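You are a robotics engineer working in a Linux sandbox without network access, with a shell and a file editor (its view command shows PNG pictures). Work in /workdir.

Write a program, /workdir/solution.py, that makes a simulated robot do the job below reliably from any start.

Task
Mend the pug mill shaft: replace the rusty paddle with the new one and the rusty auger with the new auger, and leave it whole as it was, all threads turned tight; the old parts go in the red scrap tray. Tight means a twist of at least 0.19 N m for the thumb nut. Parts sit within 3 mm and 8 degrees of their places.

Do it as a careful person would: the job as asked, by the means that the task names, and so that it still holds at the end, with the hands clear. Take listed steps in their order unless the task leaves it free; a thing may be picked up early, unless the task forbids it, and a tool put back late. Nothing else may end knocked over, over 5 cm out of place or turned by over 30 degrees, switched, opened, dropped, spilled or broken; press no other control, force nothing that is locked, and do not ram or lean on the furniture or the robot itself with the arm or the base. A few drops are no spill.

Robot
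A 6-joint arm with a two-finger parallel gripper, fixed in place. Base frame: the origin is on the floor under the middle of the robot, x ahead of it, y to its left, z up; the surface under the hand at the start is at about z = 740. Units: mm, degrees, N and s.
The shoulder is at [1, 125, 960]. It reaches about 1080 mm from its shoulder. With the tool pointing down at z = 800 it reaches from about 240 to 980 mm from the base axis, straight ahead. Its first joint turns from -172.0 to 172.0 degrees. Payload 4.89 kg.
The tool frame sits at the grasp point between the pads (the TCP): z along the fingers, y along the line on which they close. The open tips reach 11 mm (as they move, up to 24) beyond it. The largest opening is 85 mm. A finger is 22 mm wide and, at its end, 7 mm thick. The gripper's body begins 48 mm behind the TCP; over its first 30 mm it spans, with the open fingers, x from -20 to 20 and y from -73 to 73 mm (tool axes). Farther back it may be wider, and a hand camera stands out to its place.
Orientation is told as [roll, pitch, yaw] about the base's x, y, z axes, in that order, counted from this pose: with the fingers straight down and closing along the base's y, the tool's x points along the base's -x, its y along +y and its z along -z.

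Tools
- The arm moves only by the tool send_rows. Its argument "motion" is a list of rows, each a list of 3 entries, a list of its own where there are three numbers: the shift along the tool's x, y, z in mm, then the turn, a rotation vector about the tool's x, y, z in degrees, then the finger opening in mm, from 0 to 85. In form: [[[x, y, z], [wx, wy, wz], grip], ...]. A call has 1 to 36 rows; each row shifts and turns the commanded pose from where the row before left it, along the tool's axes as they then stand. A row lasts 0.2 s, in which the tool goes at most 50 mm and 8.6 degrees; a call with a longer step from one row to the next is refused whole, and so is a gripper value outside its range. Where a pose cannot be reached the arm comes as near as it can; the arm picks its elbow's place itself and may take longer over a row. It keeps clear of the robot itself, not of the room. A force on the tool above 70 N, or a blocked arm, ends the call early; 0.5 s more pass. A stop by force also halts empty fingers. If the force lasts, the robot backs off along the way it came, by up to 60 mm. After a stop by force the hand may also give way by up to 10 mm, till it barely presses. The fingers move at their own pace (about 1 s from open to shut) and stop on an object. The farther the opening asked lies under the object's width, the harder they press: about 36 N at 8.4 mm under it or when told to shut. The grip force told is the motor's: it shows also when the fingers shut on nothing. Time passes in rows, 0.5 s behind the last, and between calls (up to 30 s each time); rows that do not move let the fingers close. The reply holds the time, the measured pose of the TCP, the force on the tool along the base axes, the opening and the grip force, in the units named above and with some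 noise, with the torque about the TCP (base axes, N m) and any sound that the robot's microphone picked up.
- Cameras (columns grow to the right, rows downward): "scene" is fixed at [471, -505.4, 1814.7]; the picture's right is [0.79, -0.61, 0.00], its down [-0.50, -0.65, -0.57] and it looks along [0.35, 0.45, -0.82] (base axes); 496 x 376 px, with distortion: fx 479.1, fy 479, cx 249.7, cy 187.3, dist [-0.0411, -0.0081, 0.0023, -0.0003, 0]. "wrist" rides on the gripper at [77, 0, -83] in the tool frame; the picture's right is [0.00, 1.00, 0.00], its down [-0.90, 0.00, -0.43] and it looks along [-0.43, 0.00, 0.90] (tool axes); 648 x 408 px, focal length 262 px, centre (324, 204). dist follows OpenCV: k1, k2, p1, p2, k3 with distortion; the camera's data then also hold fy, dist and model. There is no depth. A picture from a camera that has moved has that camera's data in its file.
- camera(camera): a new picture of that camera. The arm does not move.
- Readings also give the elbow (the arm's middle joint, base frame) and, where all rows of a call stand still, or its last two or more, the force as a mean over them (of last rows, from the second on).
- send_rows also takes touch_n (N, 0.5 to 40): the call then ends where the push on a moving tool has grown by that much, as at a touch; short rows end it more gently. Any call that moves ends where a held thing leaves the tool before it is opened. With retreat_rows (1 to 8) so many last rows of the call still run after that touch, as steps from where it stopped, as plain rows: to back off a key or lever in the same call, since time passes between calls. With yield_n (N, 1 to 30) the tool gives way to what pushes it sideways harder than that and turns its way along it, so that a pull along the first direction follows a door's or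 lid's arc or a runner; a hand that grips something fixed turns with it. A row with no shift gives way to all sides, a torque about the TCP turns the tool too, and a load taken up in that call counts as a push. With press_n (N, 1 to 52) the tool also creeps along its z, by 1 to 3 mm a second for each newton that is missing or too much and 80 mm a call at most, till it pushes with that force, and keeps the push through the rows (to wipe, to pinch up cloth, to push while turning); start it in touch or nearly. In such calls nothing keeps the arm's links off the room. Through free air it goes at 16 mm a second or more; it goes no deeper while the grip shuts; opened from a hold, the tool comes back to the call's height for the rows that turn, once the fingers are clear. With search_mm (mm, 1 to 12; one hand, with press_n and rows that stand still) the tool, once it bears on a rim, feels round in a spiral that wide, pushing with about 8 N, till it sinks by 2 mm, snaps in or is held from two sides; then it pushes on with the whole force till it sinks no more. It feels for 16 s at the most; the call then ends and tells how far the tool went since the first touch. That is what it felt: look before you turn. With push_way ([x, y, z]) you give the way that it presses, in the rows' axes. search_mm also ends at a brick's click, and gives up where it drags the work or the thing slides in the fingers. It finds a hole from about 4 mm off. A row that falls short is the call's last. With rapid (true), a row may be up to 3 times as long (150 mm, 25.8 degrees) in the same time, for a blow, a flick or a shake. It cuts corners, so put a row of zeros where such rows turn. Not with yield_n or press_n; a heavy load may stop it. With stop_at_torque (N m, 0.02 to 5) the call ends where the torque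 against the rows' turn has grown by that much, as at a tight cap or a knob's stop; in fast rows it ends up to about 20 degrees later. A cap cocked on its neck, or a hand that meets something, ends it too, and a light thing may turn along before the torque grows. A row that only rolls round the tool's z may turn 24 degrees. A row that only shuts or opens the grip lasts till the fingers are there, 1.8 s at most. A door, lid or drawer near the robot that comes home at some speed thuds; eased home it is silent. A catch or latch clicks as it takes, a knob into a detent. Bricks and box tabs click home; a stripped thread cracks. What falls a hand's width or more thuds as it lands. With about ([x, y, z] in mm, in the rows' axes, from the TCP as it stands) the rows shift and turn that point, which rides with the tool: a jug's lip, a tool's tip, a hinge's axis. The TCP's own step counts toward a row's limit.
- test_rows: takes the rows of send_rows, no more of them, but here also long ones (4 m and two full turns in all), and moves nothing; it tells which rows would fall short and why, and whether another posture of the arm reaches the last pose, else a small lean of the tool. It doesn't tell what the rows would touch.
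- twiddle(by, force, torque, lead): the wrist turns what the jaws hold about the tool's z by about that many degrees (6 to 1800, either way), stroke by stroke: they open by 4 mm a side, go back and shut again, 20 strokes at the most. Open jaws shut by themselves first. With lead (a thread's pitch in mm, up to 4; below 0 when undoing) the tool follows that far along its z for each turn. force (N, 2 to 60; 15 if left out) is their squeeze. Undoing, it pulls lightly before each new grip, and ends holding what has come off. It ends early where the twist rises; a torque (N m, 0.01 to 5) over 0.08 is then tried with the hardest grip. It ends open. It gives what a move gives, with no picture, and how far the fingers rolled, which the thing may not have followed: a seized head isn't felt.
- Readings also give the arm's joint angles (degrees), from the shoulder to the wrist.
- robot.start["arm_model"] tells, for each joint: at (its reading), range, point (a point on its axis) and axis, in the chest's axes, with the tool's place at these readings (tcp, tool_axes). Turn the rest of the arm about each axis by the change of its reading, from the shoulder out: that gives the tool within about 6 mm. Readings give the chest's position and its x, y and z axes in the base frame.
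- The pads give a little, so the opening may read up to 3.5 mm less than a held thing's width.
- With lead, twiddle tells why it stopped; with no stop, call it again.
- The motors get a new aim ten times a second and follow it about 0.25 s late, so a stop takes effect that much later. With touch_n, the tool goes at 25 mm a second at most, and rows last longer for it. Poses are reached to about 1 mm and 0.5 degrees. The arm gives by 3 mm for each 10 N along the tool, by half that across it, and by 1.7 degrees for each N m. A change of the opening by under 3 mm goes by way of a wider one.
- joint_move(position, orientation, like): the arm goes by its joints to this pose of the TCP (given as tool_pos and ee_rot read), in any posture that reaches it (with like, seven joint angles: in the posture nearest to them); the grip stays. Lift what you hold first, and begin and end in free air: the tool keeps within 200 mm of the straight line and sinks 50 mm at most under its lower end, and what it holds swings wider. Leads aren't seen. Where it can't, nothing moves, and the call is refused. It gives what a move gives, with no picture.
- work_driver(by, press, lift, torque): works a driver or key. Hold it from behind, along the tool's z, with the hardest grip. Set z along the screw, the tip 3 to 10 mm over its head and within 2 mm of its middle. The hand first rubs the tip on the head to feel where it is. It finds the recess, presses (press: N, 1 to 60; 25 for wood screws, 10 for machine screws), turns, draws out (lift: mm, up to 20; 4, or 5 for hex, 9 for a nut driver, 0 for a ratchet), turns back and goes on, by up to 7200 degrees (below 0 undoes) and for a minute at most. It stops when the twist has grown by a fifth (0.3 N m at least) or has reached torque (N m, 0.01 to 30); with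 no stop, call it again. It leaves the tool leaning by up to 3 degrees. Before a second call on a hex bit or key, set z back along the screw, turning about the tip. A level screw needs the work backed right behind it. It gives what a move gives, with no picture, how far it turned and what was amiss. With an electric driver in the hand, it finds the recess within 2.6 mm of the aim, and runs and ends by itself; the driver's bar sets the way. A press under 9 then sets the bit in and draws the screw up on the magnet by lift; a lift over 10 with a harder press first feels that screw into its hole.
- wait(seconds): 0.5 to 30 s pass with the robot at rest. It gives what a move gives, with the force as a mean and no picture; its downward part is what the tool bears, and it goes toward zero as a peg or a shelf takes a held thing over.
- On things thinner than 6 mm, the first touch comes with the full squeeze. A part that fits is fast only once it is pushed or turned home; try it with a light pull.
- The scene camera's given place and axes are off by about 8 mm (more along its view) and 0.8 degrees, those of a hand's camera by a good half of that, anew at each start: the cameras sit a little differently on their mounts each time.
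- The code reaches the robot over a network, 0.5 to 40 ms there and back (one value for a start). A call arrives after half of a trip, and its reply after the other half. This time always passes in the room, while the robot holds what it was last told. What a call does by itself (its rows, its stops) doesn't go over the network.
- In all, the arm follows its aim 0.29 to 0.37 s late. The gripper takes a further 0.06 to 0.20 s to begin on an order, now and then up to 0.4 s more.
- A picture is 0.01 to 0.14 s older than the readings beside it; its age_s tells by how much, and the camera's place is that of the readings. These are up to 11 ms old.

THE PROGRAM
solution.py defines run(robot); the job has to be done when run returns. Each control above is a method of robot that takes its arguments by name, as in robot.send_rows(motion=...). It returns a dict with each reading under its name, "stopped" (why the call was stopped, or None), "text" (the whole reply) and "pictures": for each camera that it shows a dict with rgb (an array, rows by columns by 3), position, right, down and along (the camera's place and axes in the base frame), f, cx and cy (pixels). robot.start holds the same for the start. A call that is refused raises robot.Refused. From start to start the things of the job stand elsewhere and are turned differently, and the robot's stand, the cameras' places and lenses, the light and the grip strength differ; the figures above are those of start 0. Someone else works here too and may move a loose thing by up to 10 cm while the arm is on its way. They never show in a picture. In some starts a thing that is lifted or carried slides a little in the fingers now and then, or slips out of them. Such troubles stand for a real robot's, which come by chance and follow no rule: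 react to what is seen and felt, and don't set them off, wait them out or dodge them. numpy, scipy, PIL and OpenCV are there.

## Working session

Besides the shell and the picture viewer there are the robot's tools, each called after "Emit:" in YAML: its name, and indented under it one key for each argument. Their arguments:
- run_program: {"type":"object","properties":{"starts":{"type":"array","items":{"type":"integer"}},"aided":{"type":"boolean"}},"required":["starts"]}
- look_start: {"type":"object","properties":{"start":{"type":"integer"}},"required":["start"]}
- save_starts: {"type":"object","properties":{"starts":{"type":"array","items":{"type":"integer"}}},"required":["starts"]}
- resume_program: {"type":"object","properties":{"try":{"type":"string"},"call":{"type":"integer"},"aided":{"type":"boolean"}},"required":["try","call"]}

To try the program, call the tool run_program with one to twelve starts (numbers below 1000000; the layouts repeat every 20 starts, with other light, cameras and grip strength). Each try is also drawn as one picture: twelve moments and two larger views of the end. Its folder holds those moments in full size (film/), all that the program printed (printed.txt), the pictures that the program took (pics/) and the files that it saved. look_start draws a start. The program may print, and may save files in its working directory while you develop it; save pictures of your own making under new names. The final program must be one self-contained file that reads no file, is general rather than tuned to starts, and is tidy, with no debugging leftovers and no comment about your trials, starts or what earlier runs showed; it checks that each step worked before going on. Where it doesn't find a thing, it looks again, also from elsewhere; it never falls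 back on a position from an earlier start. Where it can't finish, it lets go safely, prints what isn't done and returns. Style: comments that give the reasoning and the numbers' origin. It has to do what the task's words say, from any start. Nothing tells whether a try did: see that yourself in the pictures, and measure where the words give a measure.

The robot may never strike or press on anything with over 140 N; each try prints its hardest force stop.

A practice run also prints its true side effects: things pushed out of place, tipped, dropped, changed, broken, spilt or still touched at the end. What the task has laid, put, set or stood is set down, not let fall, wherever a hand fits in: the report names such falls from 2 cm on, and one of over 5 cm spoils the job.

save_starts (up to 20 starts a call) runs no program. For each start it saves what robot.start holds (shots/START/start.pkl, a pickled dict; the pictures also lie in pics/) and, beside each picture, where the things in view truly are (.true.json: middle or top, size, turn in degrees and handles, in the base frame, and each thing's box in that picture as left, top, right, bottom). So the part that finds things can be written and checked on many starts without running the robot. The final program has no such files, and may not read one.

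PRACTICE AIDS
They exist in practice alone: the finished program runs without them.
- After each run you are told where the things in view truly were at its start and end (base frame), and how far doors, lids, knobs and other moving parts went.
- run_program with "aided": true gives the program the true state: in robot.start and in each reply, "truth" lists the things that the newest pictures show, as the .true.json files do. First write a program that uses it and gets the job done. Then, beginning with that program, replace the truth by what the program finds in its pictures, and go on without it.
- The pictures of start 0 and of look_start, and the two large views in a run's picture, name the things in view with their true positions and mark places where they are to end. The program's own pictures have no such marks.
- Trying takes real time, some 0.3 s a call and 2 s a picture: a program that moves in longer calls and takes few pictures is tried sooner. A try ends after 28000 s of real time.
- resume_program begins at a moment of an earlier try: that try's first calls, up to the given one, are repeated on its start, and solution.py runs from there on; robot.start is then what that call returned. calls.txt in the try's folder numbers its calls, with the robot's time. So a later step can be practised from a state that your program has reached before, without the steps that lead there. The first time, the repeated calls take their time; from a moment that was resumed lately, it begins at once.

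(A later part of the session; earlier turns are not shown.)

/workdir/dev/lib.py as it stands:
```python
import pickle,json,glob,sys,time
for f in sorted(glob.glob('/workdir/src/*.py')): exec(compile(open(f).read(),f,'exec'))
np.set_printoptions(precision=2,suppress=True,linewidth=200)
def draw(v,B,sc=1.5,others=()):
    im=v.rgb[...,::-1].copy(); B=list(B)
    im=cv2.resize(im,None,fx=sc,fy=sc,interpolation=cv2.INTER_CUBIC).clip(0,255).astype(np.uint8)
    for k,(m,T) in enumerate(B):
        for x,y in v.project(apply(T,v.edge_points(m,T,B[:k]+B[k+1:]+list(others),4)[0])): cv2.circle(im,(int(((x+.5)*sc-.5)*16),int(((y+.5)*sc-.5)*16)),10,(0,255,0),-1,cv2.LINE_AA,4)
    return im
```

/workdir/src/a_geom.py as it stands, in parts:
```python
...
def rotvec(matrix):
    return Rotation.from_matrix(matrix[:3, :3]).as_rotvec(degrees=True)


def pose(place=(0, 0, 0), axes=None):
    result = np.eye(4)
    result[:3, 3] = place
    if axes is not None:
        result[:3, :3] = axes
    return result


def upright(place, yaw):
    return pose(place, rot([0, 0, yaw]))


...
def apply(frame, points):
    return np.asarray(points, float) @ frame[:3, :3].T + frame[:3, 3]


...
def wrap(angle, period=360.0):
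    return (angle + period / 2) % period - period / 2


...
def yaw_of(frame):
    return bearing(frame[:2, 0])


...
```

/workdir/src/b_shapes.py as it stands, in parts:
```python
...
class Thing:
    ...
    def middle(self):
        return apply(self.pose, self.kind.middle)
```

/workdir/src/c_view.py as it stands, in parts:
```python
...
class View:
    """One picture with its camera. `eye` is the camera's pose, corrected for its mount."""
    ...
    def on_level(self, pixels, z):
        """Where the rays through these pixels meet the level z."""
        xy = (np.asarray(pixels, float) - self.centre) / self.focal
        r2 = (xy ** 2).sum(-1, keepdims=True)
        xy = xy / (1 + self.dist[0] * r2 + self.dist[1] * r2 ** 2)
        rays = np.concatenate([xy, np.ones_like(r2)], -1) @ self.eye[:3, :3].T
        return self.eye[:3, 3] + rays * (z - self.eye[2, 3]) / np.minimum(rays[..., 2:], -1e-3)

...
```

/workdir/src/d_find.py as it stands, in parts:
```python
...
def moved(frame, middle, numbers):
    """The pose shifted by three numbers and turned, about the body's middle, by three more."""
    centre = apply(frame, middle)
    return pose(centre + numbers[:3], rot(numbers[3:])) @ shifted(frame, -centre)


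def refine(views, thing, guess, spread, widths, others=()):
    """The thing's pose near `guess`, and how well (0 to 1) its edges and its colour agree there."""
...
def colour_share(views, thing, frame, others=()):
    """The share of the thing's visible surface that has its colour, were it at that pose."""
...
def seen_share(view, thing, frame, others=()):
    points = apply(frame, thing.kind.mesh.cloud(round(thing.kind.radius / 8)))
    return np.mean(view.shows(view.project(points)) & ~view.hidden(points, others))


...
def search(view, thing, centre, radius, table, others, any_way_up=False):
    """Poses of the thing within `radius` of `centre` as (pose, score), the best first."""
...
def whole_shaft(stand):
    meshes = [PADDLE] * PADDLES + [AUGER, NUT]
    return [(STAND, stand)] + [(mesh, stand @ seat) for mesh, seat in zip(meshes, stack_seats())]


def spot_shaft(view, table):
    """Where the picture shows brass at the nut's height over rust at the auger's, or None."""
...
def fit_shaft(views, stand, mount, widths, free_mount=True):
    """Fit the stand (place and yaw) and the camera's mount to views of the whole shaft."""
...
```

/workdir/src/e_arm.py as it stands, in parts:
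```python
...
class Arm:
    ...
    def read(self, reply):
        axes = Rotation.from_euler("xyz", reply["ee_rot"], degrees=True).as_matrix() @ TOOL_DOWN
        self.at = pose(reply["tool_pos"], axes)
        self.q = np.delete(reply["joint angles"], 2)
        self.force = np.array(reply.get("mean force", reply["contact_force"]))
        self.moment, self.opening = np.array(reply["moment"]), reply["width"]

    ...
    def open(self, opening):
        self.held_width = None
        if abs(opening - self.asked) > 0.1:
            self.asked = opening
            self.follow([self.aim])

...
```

View /tmp/m.png

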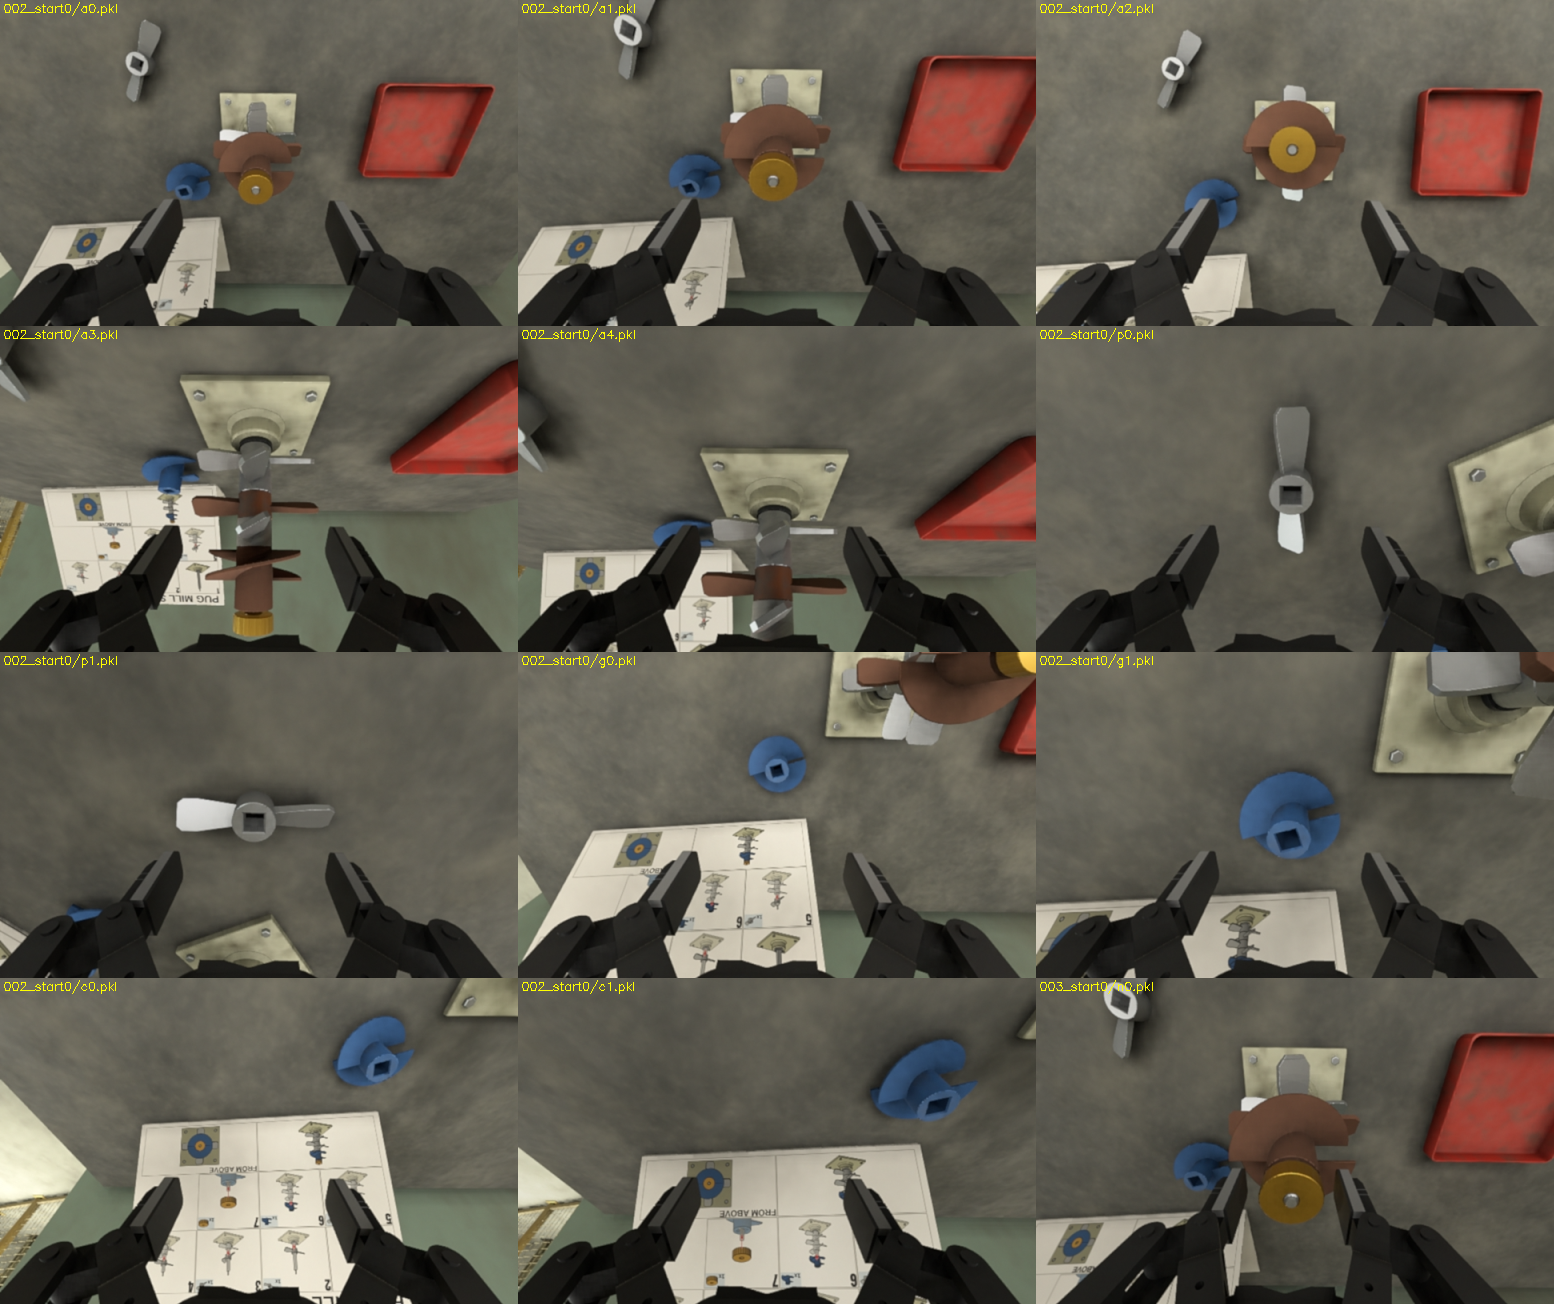

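View /tmp/m2.png

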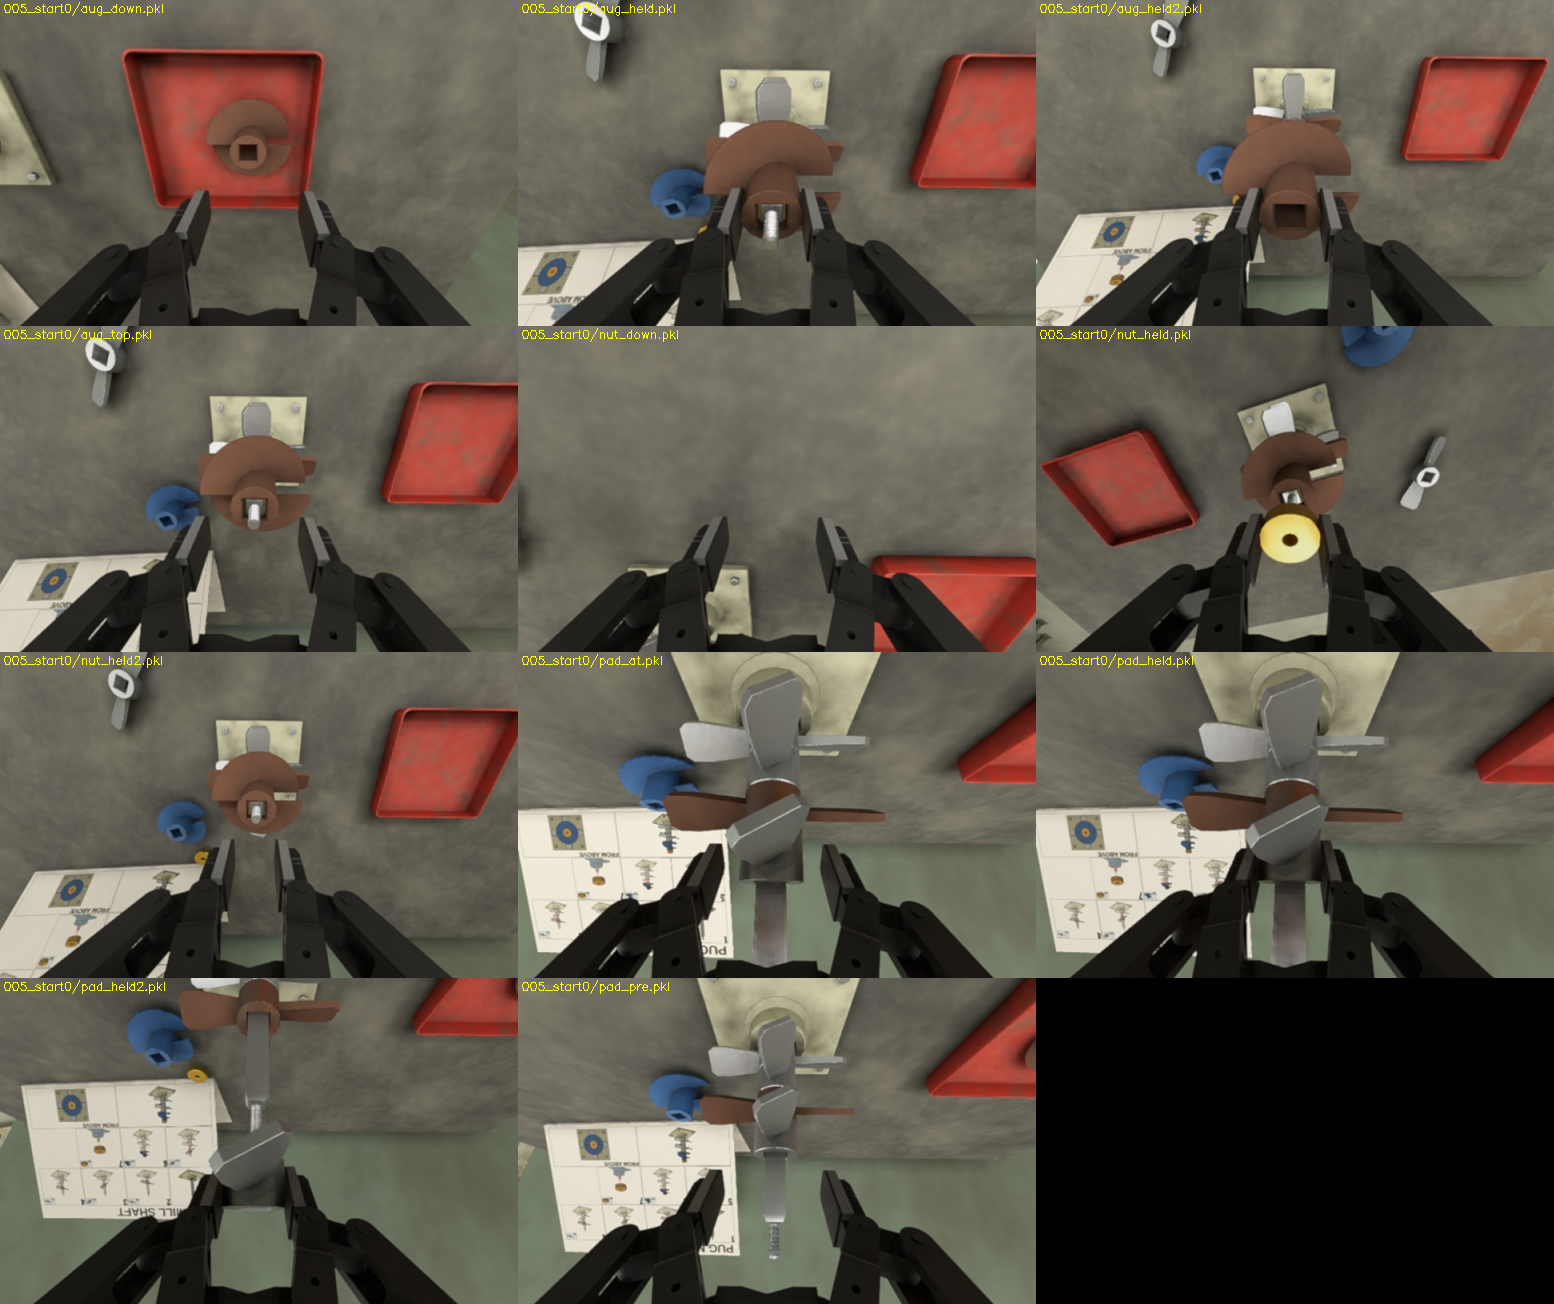

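```bash
cd /workdir && cat > dev/t5.py <<'EOF'
exec(open('/workdir/dev/lib.py').read())
L=pickle.load(open('dev/leaflets.pkl','rb'))
def truth(s):
    th={}
    for c in ('scene','wrist'):
        for t in json.load(open(f'shots/{s}/pics/000_{c}.true.json'))['things']:
            th[(t['name'],tuple(t.get('centre',t.get('top'))))]=t
    out={}
    for (n,c),t in th.items():
        if n=='rusty paddle': out['stand']=upright([c[0],c[1],740],t['yaw'])
        if n=='paddle' and c[2]<760: out['paddle']=upright([c[0],c[1],740],t['yaw'])
        if n=='auger': out['auger']=upright([c[0],c[1],740],t['yaw'])
        if n=='red scrap tray': out['tray']=upright([c[0],c[1],740],t['yaw'])
    out['leaflet']=L[s]
    return out
if __name__=='__main__':
  ims=[]
  for s in range(20):
    d=pickle.load(open(f'shots/{s}/start.pkl','rb')); T=truth(s)
    tool=pose(d['tool_pos'],Rotation.from_euler('xyz',d['ee_rot'],degrees=True).as_matrix()@TOOL_DOWN)
    v=View(d['pictures']['wrist'],tool,85)
    others=whole_shaft(T['stand'])+[(LEAFLET,T['leaflet'])]
    line=f'{s} ';B=[]
    for n,k,c in (('tray',TRAY_KIND,'red'),('auger',AUGER_KIND,'blue'),('paddle',PADDLE_KIND,'steel')):
        th=Thing(n,k,c); t0=time.time()
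        f=search(v,th,T['stand'][:3,3],400,740,others+B)
        ss=seen_share(v,th,T[n],others) if n in T else -1
        if f and n in T:
            line+=f'| {n} seen {ss:.2f} sc {f[0][1]:.2f} e {np.linalg.norm(f[0][0][:2,3]-T[n][:2,3]):5.1f} {wrap(yaw_of(f[0][0])-yaw_of(T[n]),180):5.1f} {time.time()-t0:.1f}s '
            B.append((k.mesh,f[0][0]))
        else: line+=f'| {n} seen {ss:.2f} none '
    print(line); ims.append(draw(v,B,0.6))
  cv2.imwrite('/tmp/m.png',np.vstack([np.hstack(ims[i:i+4]) for i in range(0,20,4)]))
EOF
python dev/t5.py; python -c "
import pickle;d=pickle.load(open('/workdir/shots/0/start.pkl','rb'));print(d['arm_model']['range'])"
```

```text
0 | tray seen 1.00 sc 0.61 e   9.0  -0.7 0.3s | auger seen 0.01 none | paddle seen 1.00 sc 0.75 e   7.5  -1.3 0.2s 
1 | tray seen 0.99 sc 0.60 e   8.8   0.1 0.3s | auger seen 1.00 sc 0.88 e   6.7   0.3 0.2s | paddle seen 1.00 sc 0.86 e   7.5   0.2 0.3s 
2 | tray seen 0.00 none | auger seen 1.00 sc 0.81 e   2.7   1.7 0.2s | paddle seen 1.00 sc 0.86 e   2.6   0.6 0.2s 
3 | tray seen 0.79 sc 0.64 e   8.7   0.8 0.3s | auger seen 0.94 sc 0.88 e   5.0   0.4 0.1s | paddle seen 0.12 sc 0.43 e 651.1  72.6 0.3s 
4 | tray seen 1.00 sc 0.67 e  17.7  -0.6 0.2s | auger seen 1.00 sc 0.85 e  14.0   1.9 0.1s | paddle seen 1.00 sc 0.84 e  13.4   0.9 0.2s 
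5 | tray seen 0.53 sc 0.61 e   3.4   0.2 0.3s | auger seen 0.14 sc 0.29 e  10.1  -5.6 0.1s | paddle seen 1.00 sc 0.84 e   6.8  -0.0 0.2s 
6 | tray seen 0.78 sc 0.68 e  10.2  -0.5 0.2s | auger seen 0.25 sc 0.79 e   7.4  -1.9 0.1s | paddle seen 0.77 sc 0.80 e   2.3  -0.3 0.2s 
7 | tray seen 1.00 sc 0.66 e   5.1   0.2 0.3s | auger seen 1.00 sc 0.85 e   4.2   2.4 0.1s | paddle seen 0.81 sc 0.79 e  10.0   2.7 0.2s 
8 | tray seen 1.00 sc 0.73 e  10.5  -0.7 0.2s | auger seen 0.64 sc 0.81 e   6.9  -1.7 0.1s | paddle seen 1.00 sc 0.78 e   3.8   0.1 0.2s 
9 | tray seen 1.00 sc 0.72 e  10.5  -0.3 0.2s | auger seen 1.00 sc 0.86 e   9.6   0.8 0.1s | paddle seen 1.00 sc 0.88 e   7.5   0.1 0.3s 
10 | tray seen 1.00 sc 0.67 e   1.1  -0.5 0.2s | auger seen 1.00 sc 0.87 e   6.2  -0.5 0.1s | paddle seen 1.00 sc 0.85 e   7.6  -0.5 0.3s 
11 | tray seen 0.96 sc 0.67 e   7.2  -0.1 0.3s | auger seen 0.00 none | paddle seen 0.04 sc 0.34 e 299.2  40.2 0.3s 
12 | tray seen 1.00 sc 0.69 e  13.9  89.2 0.3s | auger seen 0.38 sc 0.82 e   4.6  -2.6 0.1s | paddle seen 0.00 sc 0.47 e 426.7  36.2 0.2s 
13 | tray seen 0.57 sc 0.62 e  13.4 -87.2 0.2s | auger seen 1.00 sc 0.90 e  16.7   1.1 0.1s | paddle seen 0.14 sc 0.53 e 724.3  48.8 0.2s 
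14 | tray seen 0.21 sc 0.04 e  29.6  89.8 0.4s | auger seen 1.00 sc 0.87 e  10.1   0.1 0.2s | paddle seen 1.00 sc 0.80 e  12.9   0.8 0.2s 
15 | tray seen 0.65 sc 0.64 e   6.7 -89.7 0.2s | auger seen 0.95 sc 0.82 e   5.2   0.4 0.1s | paddle seen 1.00 sc 0.78 e   7.8  -0.3 0.3s 
16 | tray seen 1.00 sc 0.62 e   4.2  -0.2 0.2s | auger seen 1.00 sc 0.82 e   6.7   1.2 0.1s | paddle seen 1.00 sc 0.81 e   4.4  -1.4 0.2s 
17 | tray seen -1.00 none | auger seen 0.75 sc 0.87 e   0.4   1.0 0.1s | paddle seen 1.00 sc 0.87 e   2.6  -0.9 0.3s 
18 | tray seen 1.00 sc 0.70 e   6.4   0.5 0.3s | auger seen 0.26 sc 0.92 e   9.9   9.4 0.1s | paddle seen 0.78 sc 0.81 e  15.7   4.6 0.2s 
19 | tray seen 0.68 sc 0.74 e   5.1 -89.0 0.2s | auger seen 1.00 sc 0.92 e  10.9   1.0 0.2s | paddle seen 0.51 sc 0.81 e  15.8   1.7 0.2s 
[[-170.0, 170.0], [-95.0, 112.0], [0.0, 0.0], [2.0, 164.0], [-66.0, 273.0], [-170.0, 170.0], [-175.0, 175.0]]
```

View /tmp/m.png

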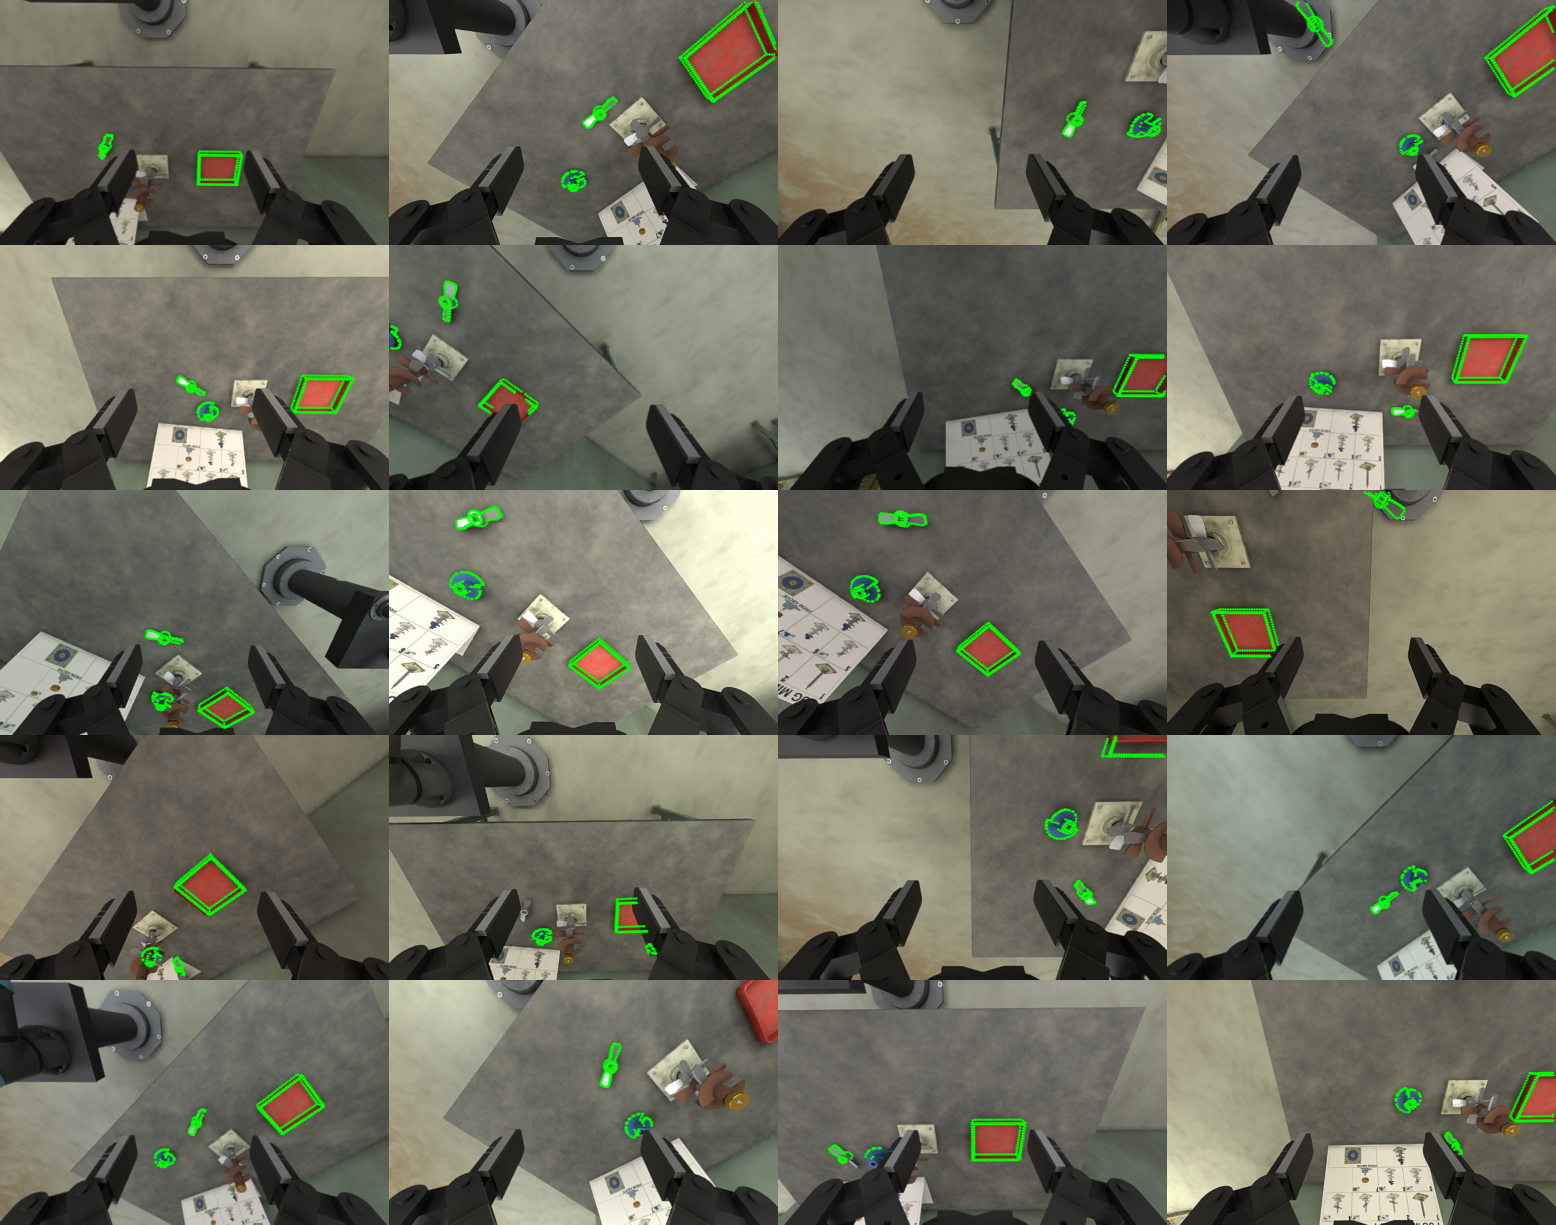

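```bash
cd /workdir && cat > dev/t6.py <<'EOF'
exec(open('/workdir/dev/lib.py').read())
L=pickle.load(open('dev/leaflets.pkl','rb'))
M=pose([3,.18,-4.87], rot([-.09,0,-.62]))
def V(f,m=np.eye(4),grey=None):
    d=pickle.load(open(f'runs/{f}.pkl','rb')); v=View(d,pose(d['tool_pos'],d['tool_R']),d.get('width',85),m,grey); v.truth=d['truth']; return v
v=V('002_start0/a0',M); g=v.grey
lf=Thing('l',LEAFLET_KIND,'white')
vs=[V('002_start0/'+n,M,g) for n in ('a0','a1','a3','c0')]
T,sc=refine(vs,lf,L[0],(40,40,.3,.2,.2,15),(8,6,4,3,2,1.3)); print(T,sc)
print(apply(inv(T),v.on_level([230/.8,270/.8],740)), apply(inv(T),vs[1].on_level([(745-518)/.8,275/.8],740)))
v0=V('002_start0/a0'); p=spot_shaft(v0,740); print(p)
t0=time.time()
fits=[fit_shaft([v0],upright(p,y),np.eye(4),(5,3,2,1.3),False) for y in range(0,180,15)]
print([(round(yaw_of(f[0])),round(f[2],2)) for f in fits],time.time()-t0)
S=max(fits,key=lambda f:f[2])[0]; print(S[:3,3])
vs=[V('002_start0/'+n,grey=g) for n in ('a0','a2','a3','p1','p0')]
t0=time.time()
S,m,sc=fit_shaft(vs,S,np.eye(4),(8,6,4,3,2,1.5,1,0.8)); print(S[:3,3],yaw_of(S),m[:3,3],rotvec(m),sc,time.time()-t0)
ims=[]
for f,k,c,n in (('005_start0/pad_held2',PADDLE_KIND,'steel','paddle'),('005_start0/pad_held',PADDLE_KIND,'steel','paddle'),('005_start0/aug_held2',AUGER_KIND,'rust','rusty auger'),('005_start0/nut_held',NUT_KIND,'brass','thumb nut')):
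    v=V(f,M,g); t=max([t for t in v.truth if t['name']==n],key=lambda t:t['centre'][2])
    P=upright([*t['centre'][:2],t['centre'][2]-k.middle[2]],t['yaw']); th=Thing(n,k,c); print(f,P[:3,3],t['yaw'],t['tilt'])
    rng=np.random.default_rng(0)
    for i in range(6):
        G=moved(P,k.middle,rng.normal(size=6)*[2,.3,2,.3,4,2]*(i>0))
        Q,sc=refine([v],th,G,(4,4,4,1,8,5),(8,5,3,2,1.3,.9))
        print('   ',Q[:3,3]-P[:3,3],rotvec(Q@inv(P)),round(sc,2),round(colour_share([v],th,Q),2))
    ims.append(draw(v,[(k.mesh,Q)],1.2))
cv2.imwrite('/tmp/m.png',np.vstack([np.hstack(ims[i:i+2]) for i in range(0,4,2)]))
EOF
python dev/t6.py
```

```text
[[   0.08    1.     -0.   1038.55]
 [  -1.      0.08   -0.   -207.67]
 [  -0.      0.      1.    739.82]
 [   0.      0.      0.      1.  ]] 0.7199639218509768
[-217.76  192.27   -0.89] [-218.55  186.18   -0.88]
[792.  96. 740.]
[(0, np.float64(0.42)), (0, np.float64(0.4)), (30, np.float64(0.32)), (38, np.float64(0.29)), (61, np.float64(0.32)), (90, np.float64(0.73)), (90, np.float64(0.73)), (90, np.float64(0.73)), (113, np.float64(0.34)), (130, np.float64(0.28)), (148, np.float64(0.27)), (180, np.float64(0.42))] 0.807119607925415
[801.21  97.15 735.53]
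[800.2   99.59 741.09] 90.23790146090944 [ 1.7   1.52 -5.78] [ 0.05  0.14 -0.71] 0.7183752685316844 0.614344596862793
005_start0/pad_held2 [799.  99. 983.] 0.0 0
    [0.93 0.33 0.1 ] [-0.11 -0.1  -0.17] 0.63 1.0
    [1.09 0.39 0.1 ] [-0.23 -0.15 -0.08] 0.64 1.0
    [-9.43  1.69  0.83] [ 0.59 -1.24  1.02] 0.31 0.99
    [1.11 0.45 0.09] [ 0.07 -0.15 -0.11] 0.63 1.0
    [1.06 0.47 0.1 ] [-0.22 -0.14 -0.01] 0.63 1.0
    [0.89 0.33 0.1 ] [-0.02 -0.1  -0.2 ] 0.63 1.0
005_start0/pad_held [800. 100. 864.] 0.0 0
    [ 0.21 -0.11  0.04] [0.02 0.05 0.12] 0.67 0.98
    [ 0.26 -0.03  0.01] [-0.19  0.06  0.23] 0.66 0.98
    [-2.26 -1.04  1.64] [-0.44 -3.67  1.82] 0.37 0.97
    [ 0.18 -0.05  0.04] [0.1  0.06 0.15] 0.66 0.98
    [ 0.23 -0.07  0.  ] [-0.06  0.08  0.18] 0.66 0.98
    [ 0.17 -0.09  0.03] [0.07 0.07 0.13] 0.67 0.98
005_start0/aug_held2 [799.  99. 992.] -90.0 0
    [ 0.07  0.25 -0.05] [-0.56 -0.01  0.07] 0.64 0.97
    [ 0.08  0.19 -0.09] [-0.66  0.03  0.02] 0.65 0.97
    [ 0.05  0.21 -0.08] [-0.64  0.04 -0.03] 0.64 0.98
    [ 0.15  0.36 -0.1 ] [-0.18 -0.08  0.54] 0.64 0.97
    [ 0.11  0.22 -0.06] [-0.59 -0.04  0.1 ] 0.64 0.97
    [ 0.09  0.29 -0.05] [-0.47 -0.03  0.19] 0.64 0.97
005_start0/nut_held [800.  100.  977.5] 58.0 0
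    [-1.4  -0.03 -0.11] [0.14 1.72 0.01] 0.75 0.57
    [-1.28 -0.13  0.  ] [-0.18  1.59 -0.09] 0.74 0.57
    [-1.76  0.02 -0.52] [-0.06  1.98 -0.36] 0.75 0.58
    [-1.23  0.02  0.01] [0.5  1.46 0.79] 0.75 0.58
    [-1.38 -0.08 -0.1 ] [-0.08  1.71  0.36] 0.74 0.57
    [-1.47  0.   -0.2 ] [0.28 1.78 0.79] 0.74 0.57
```

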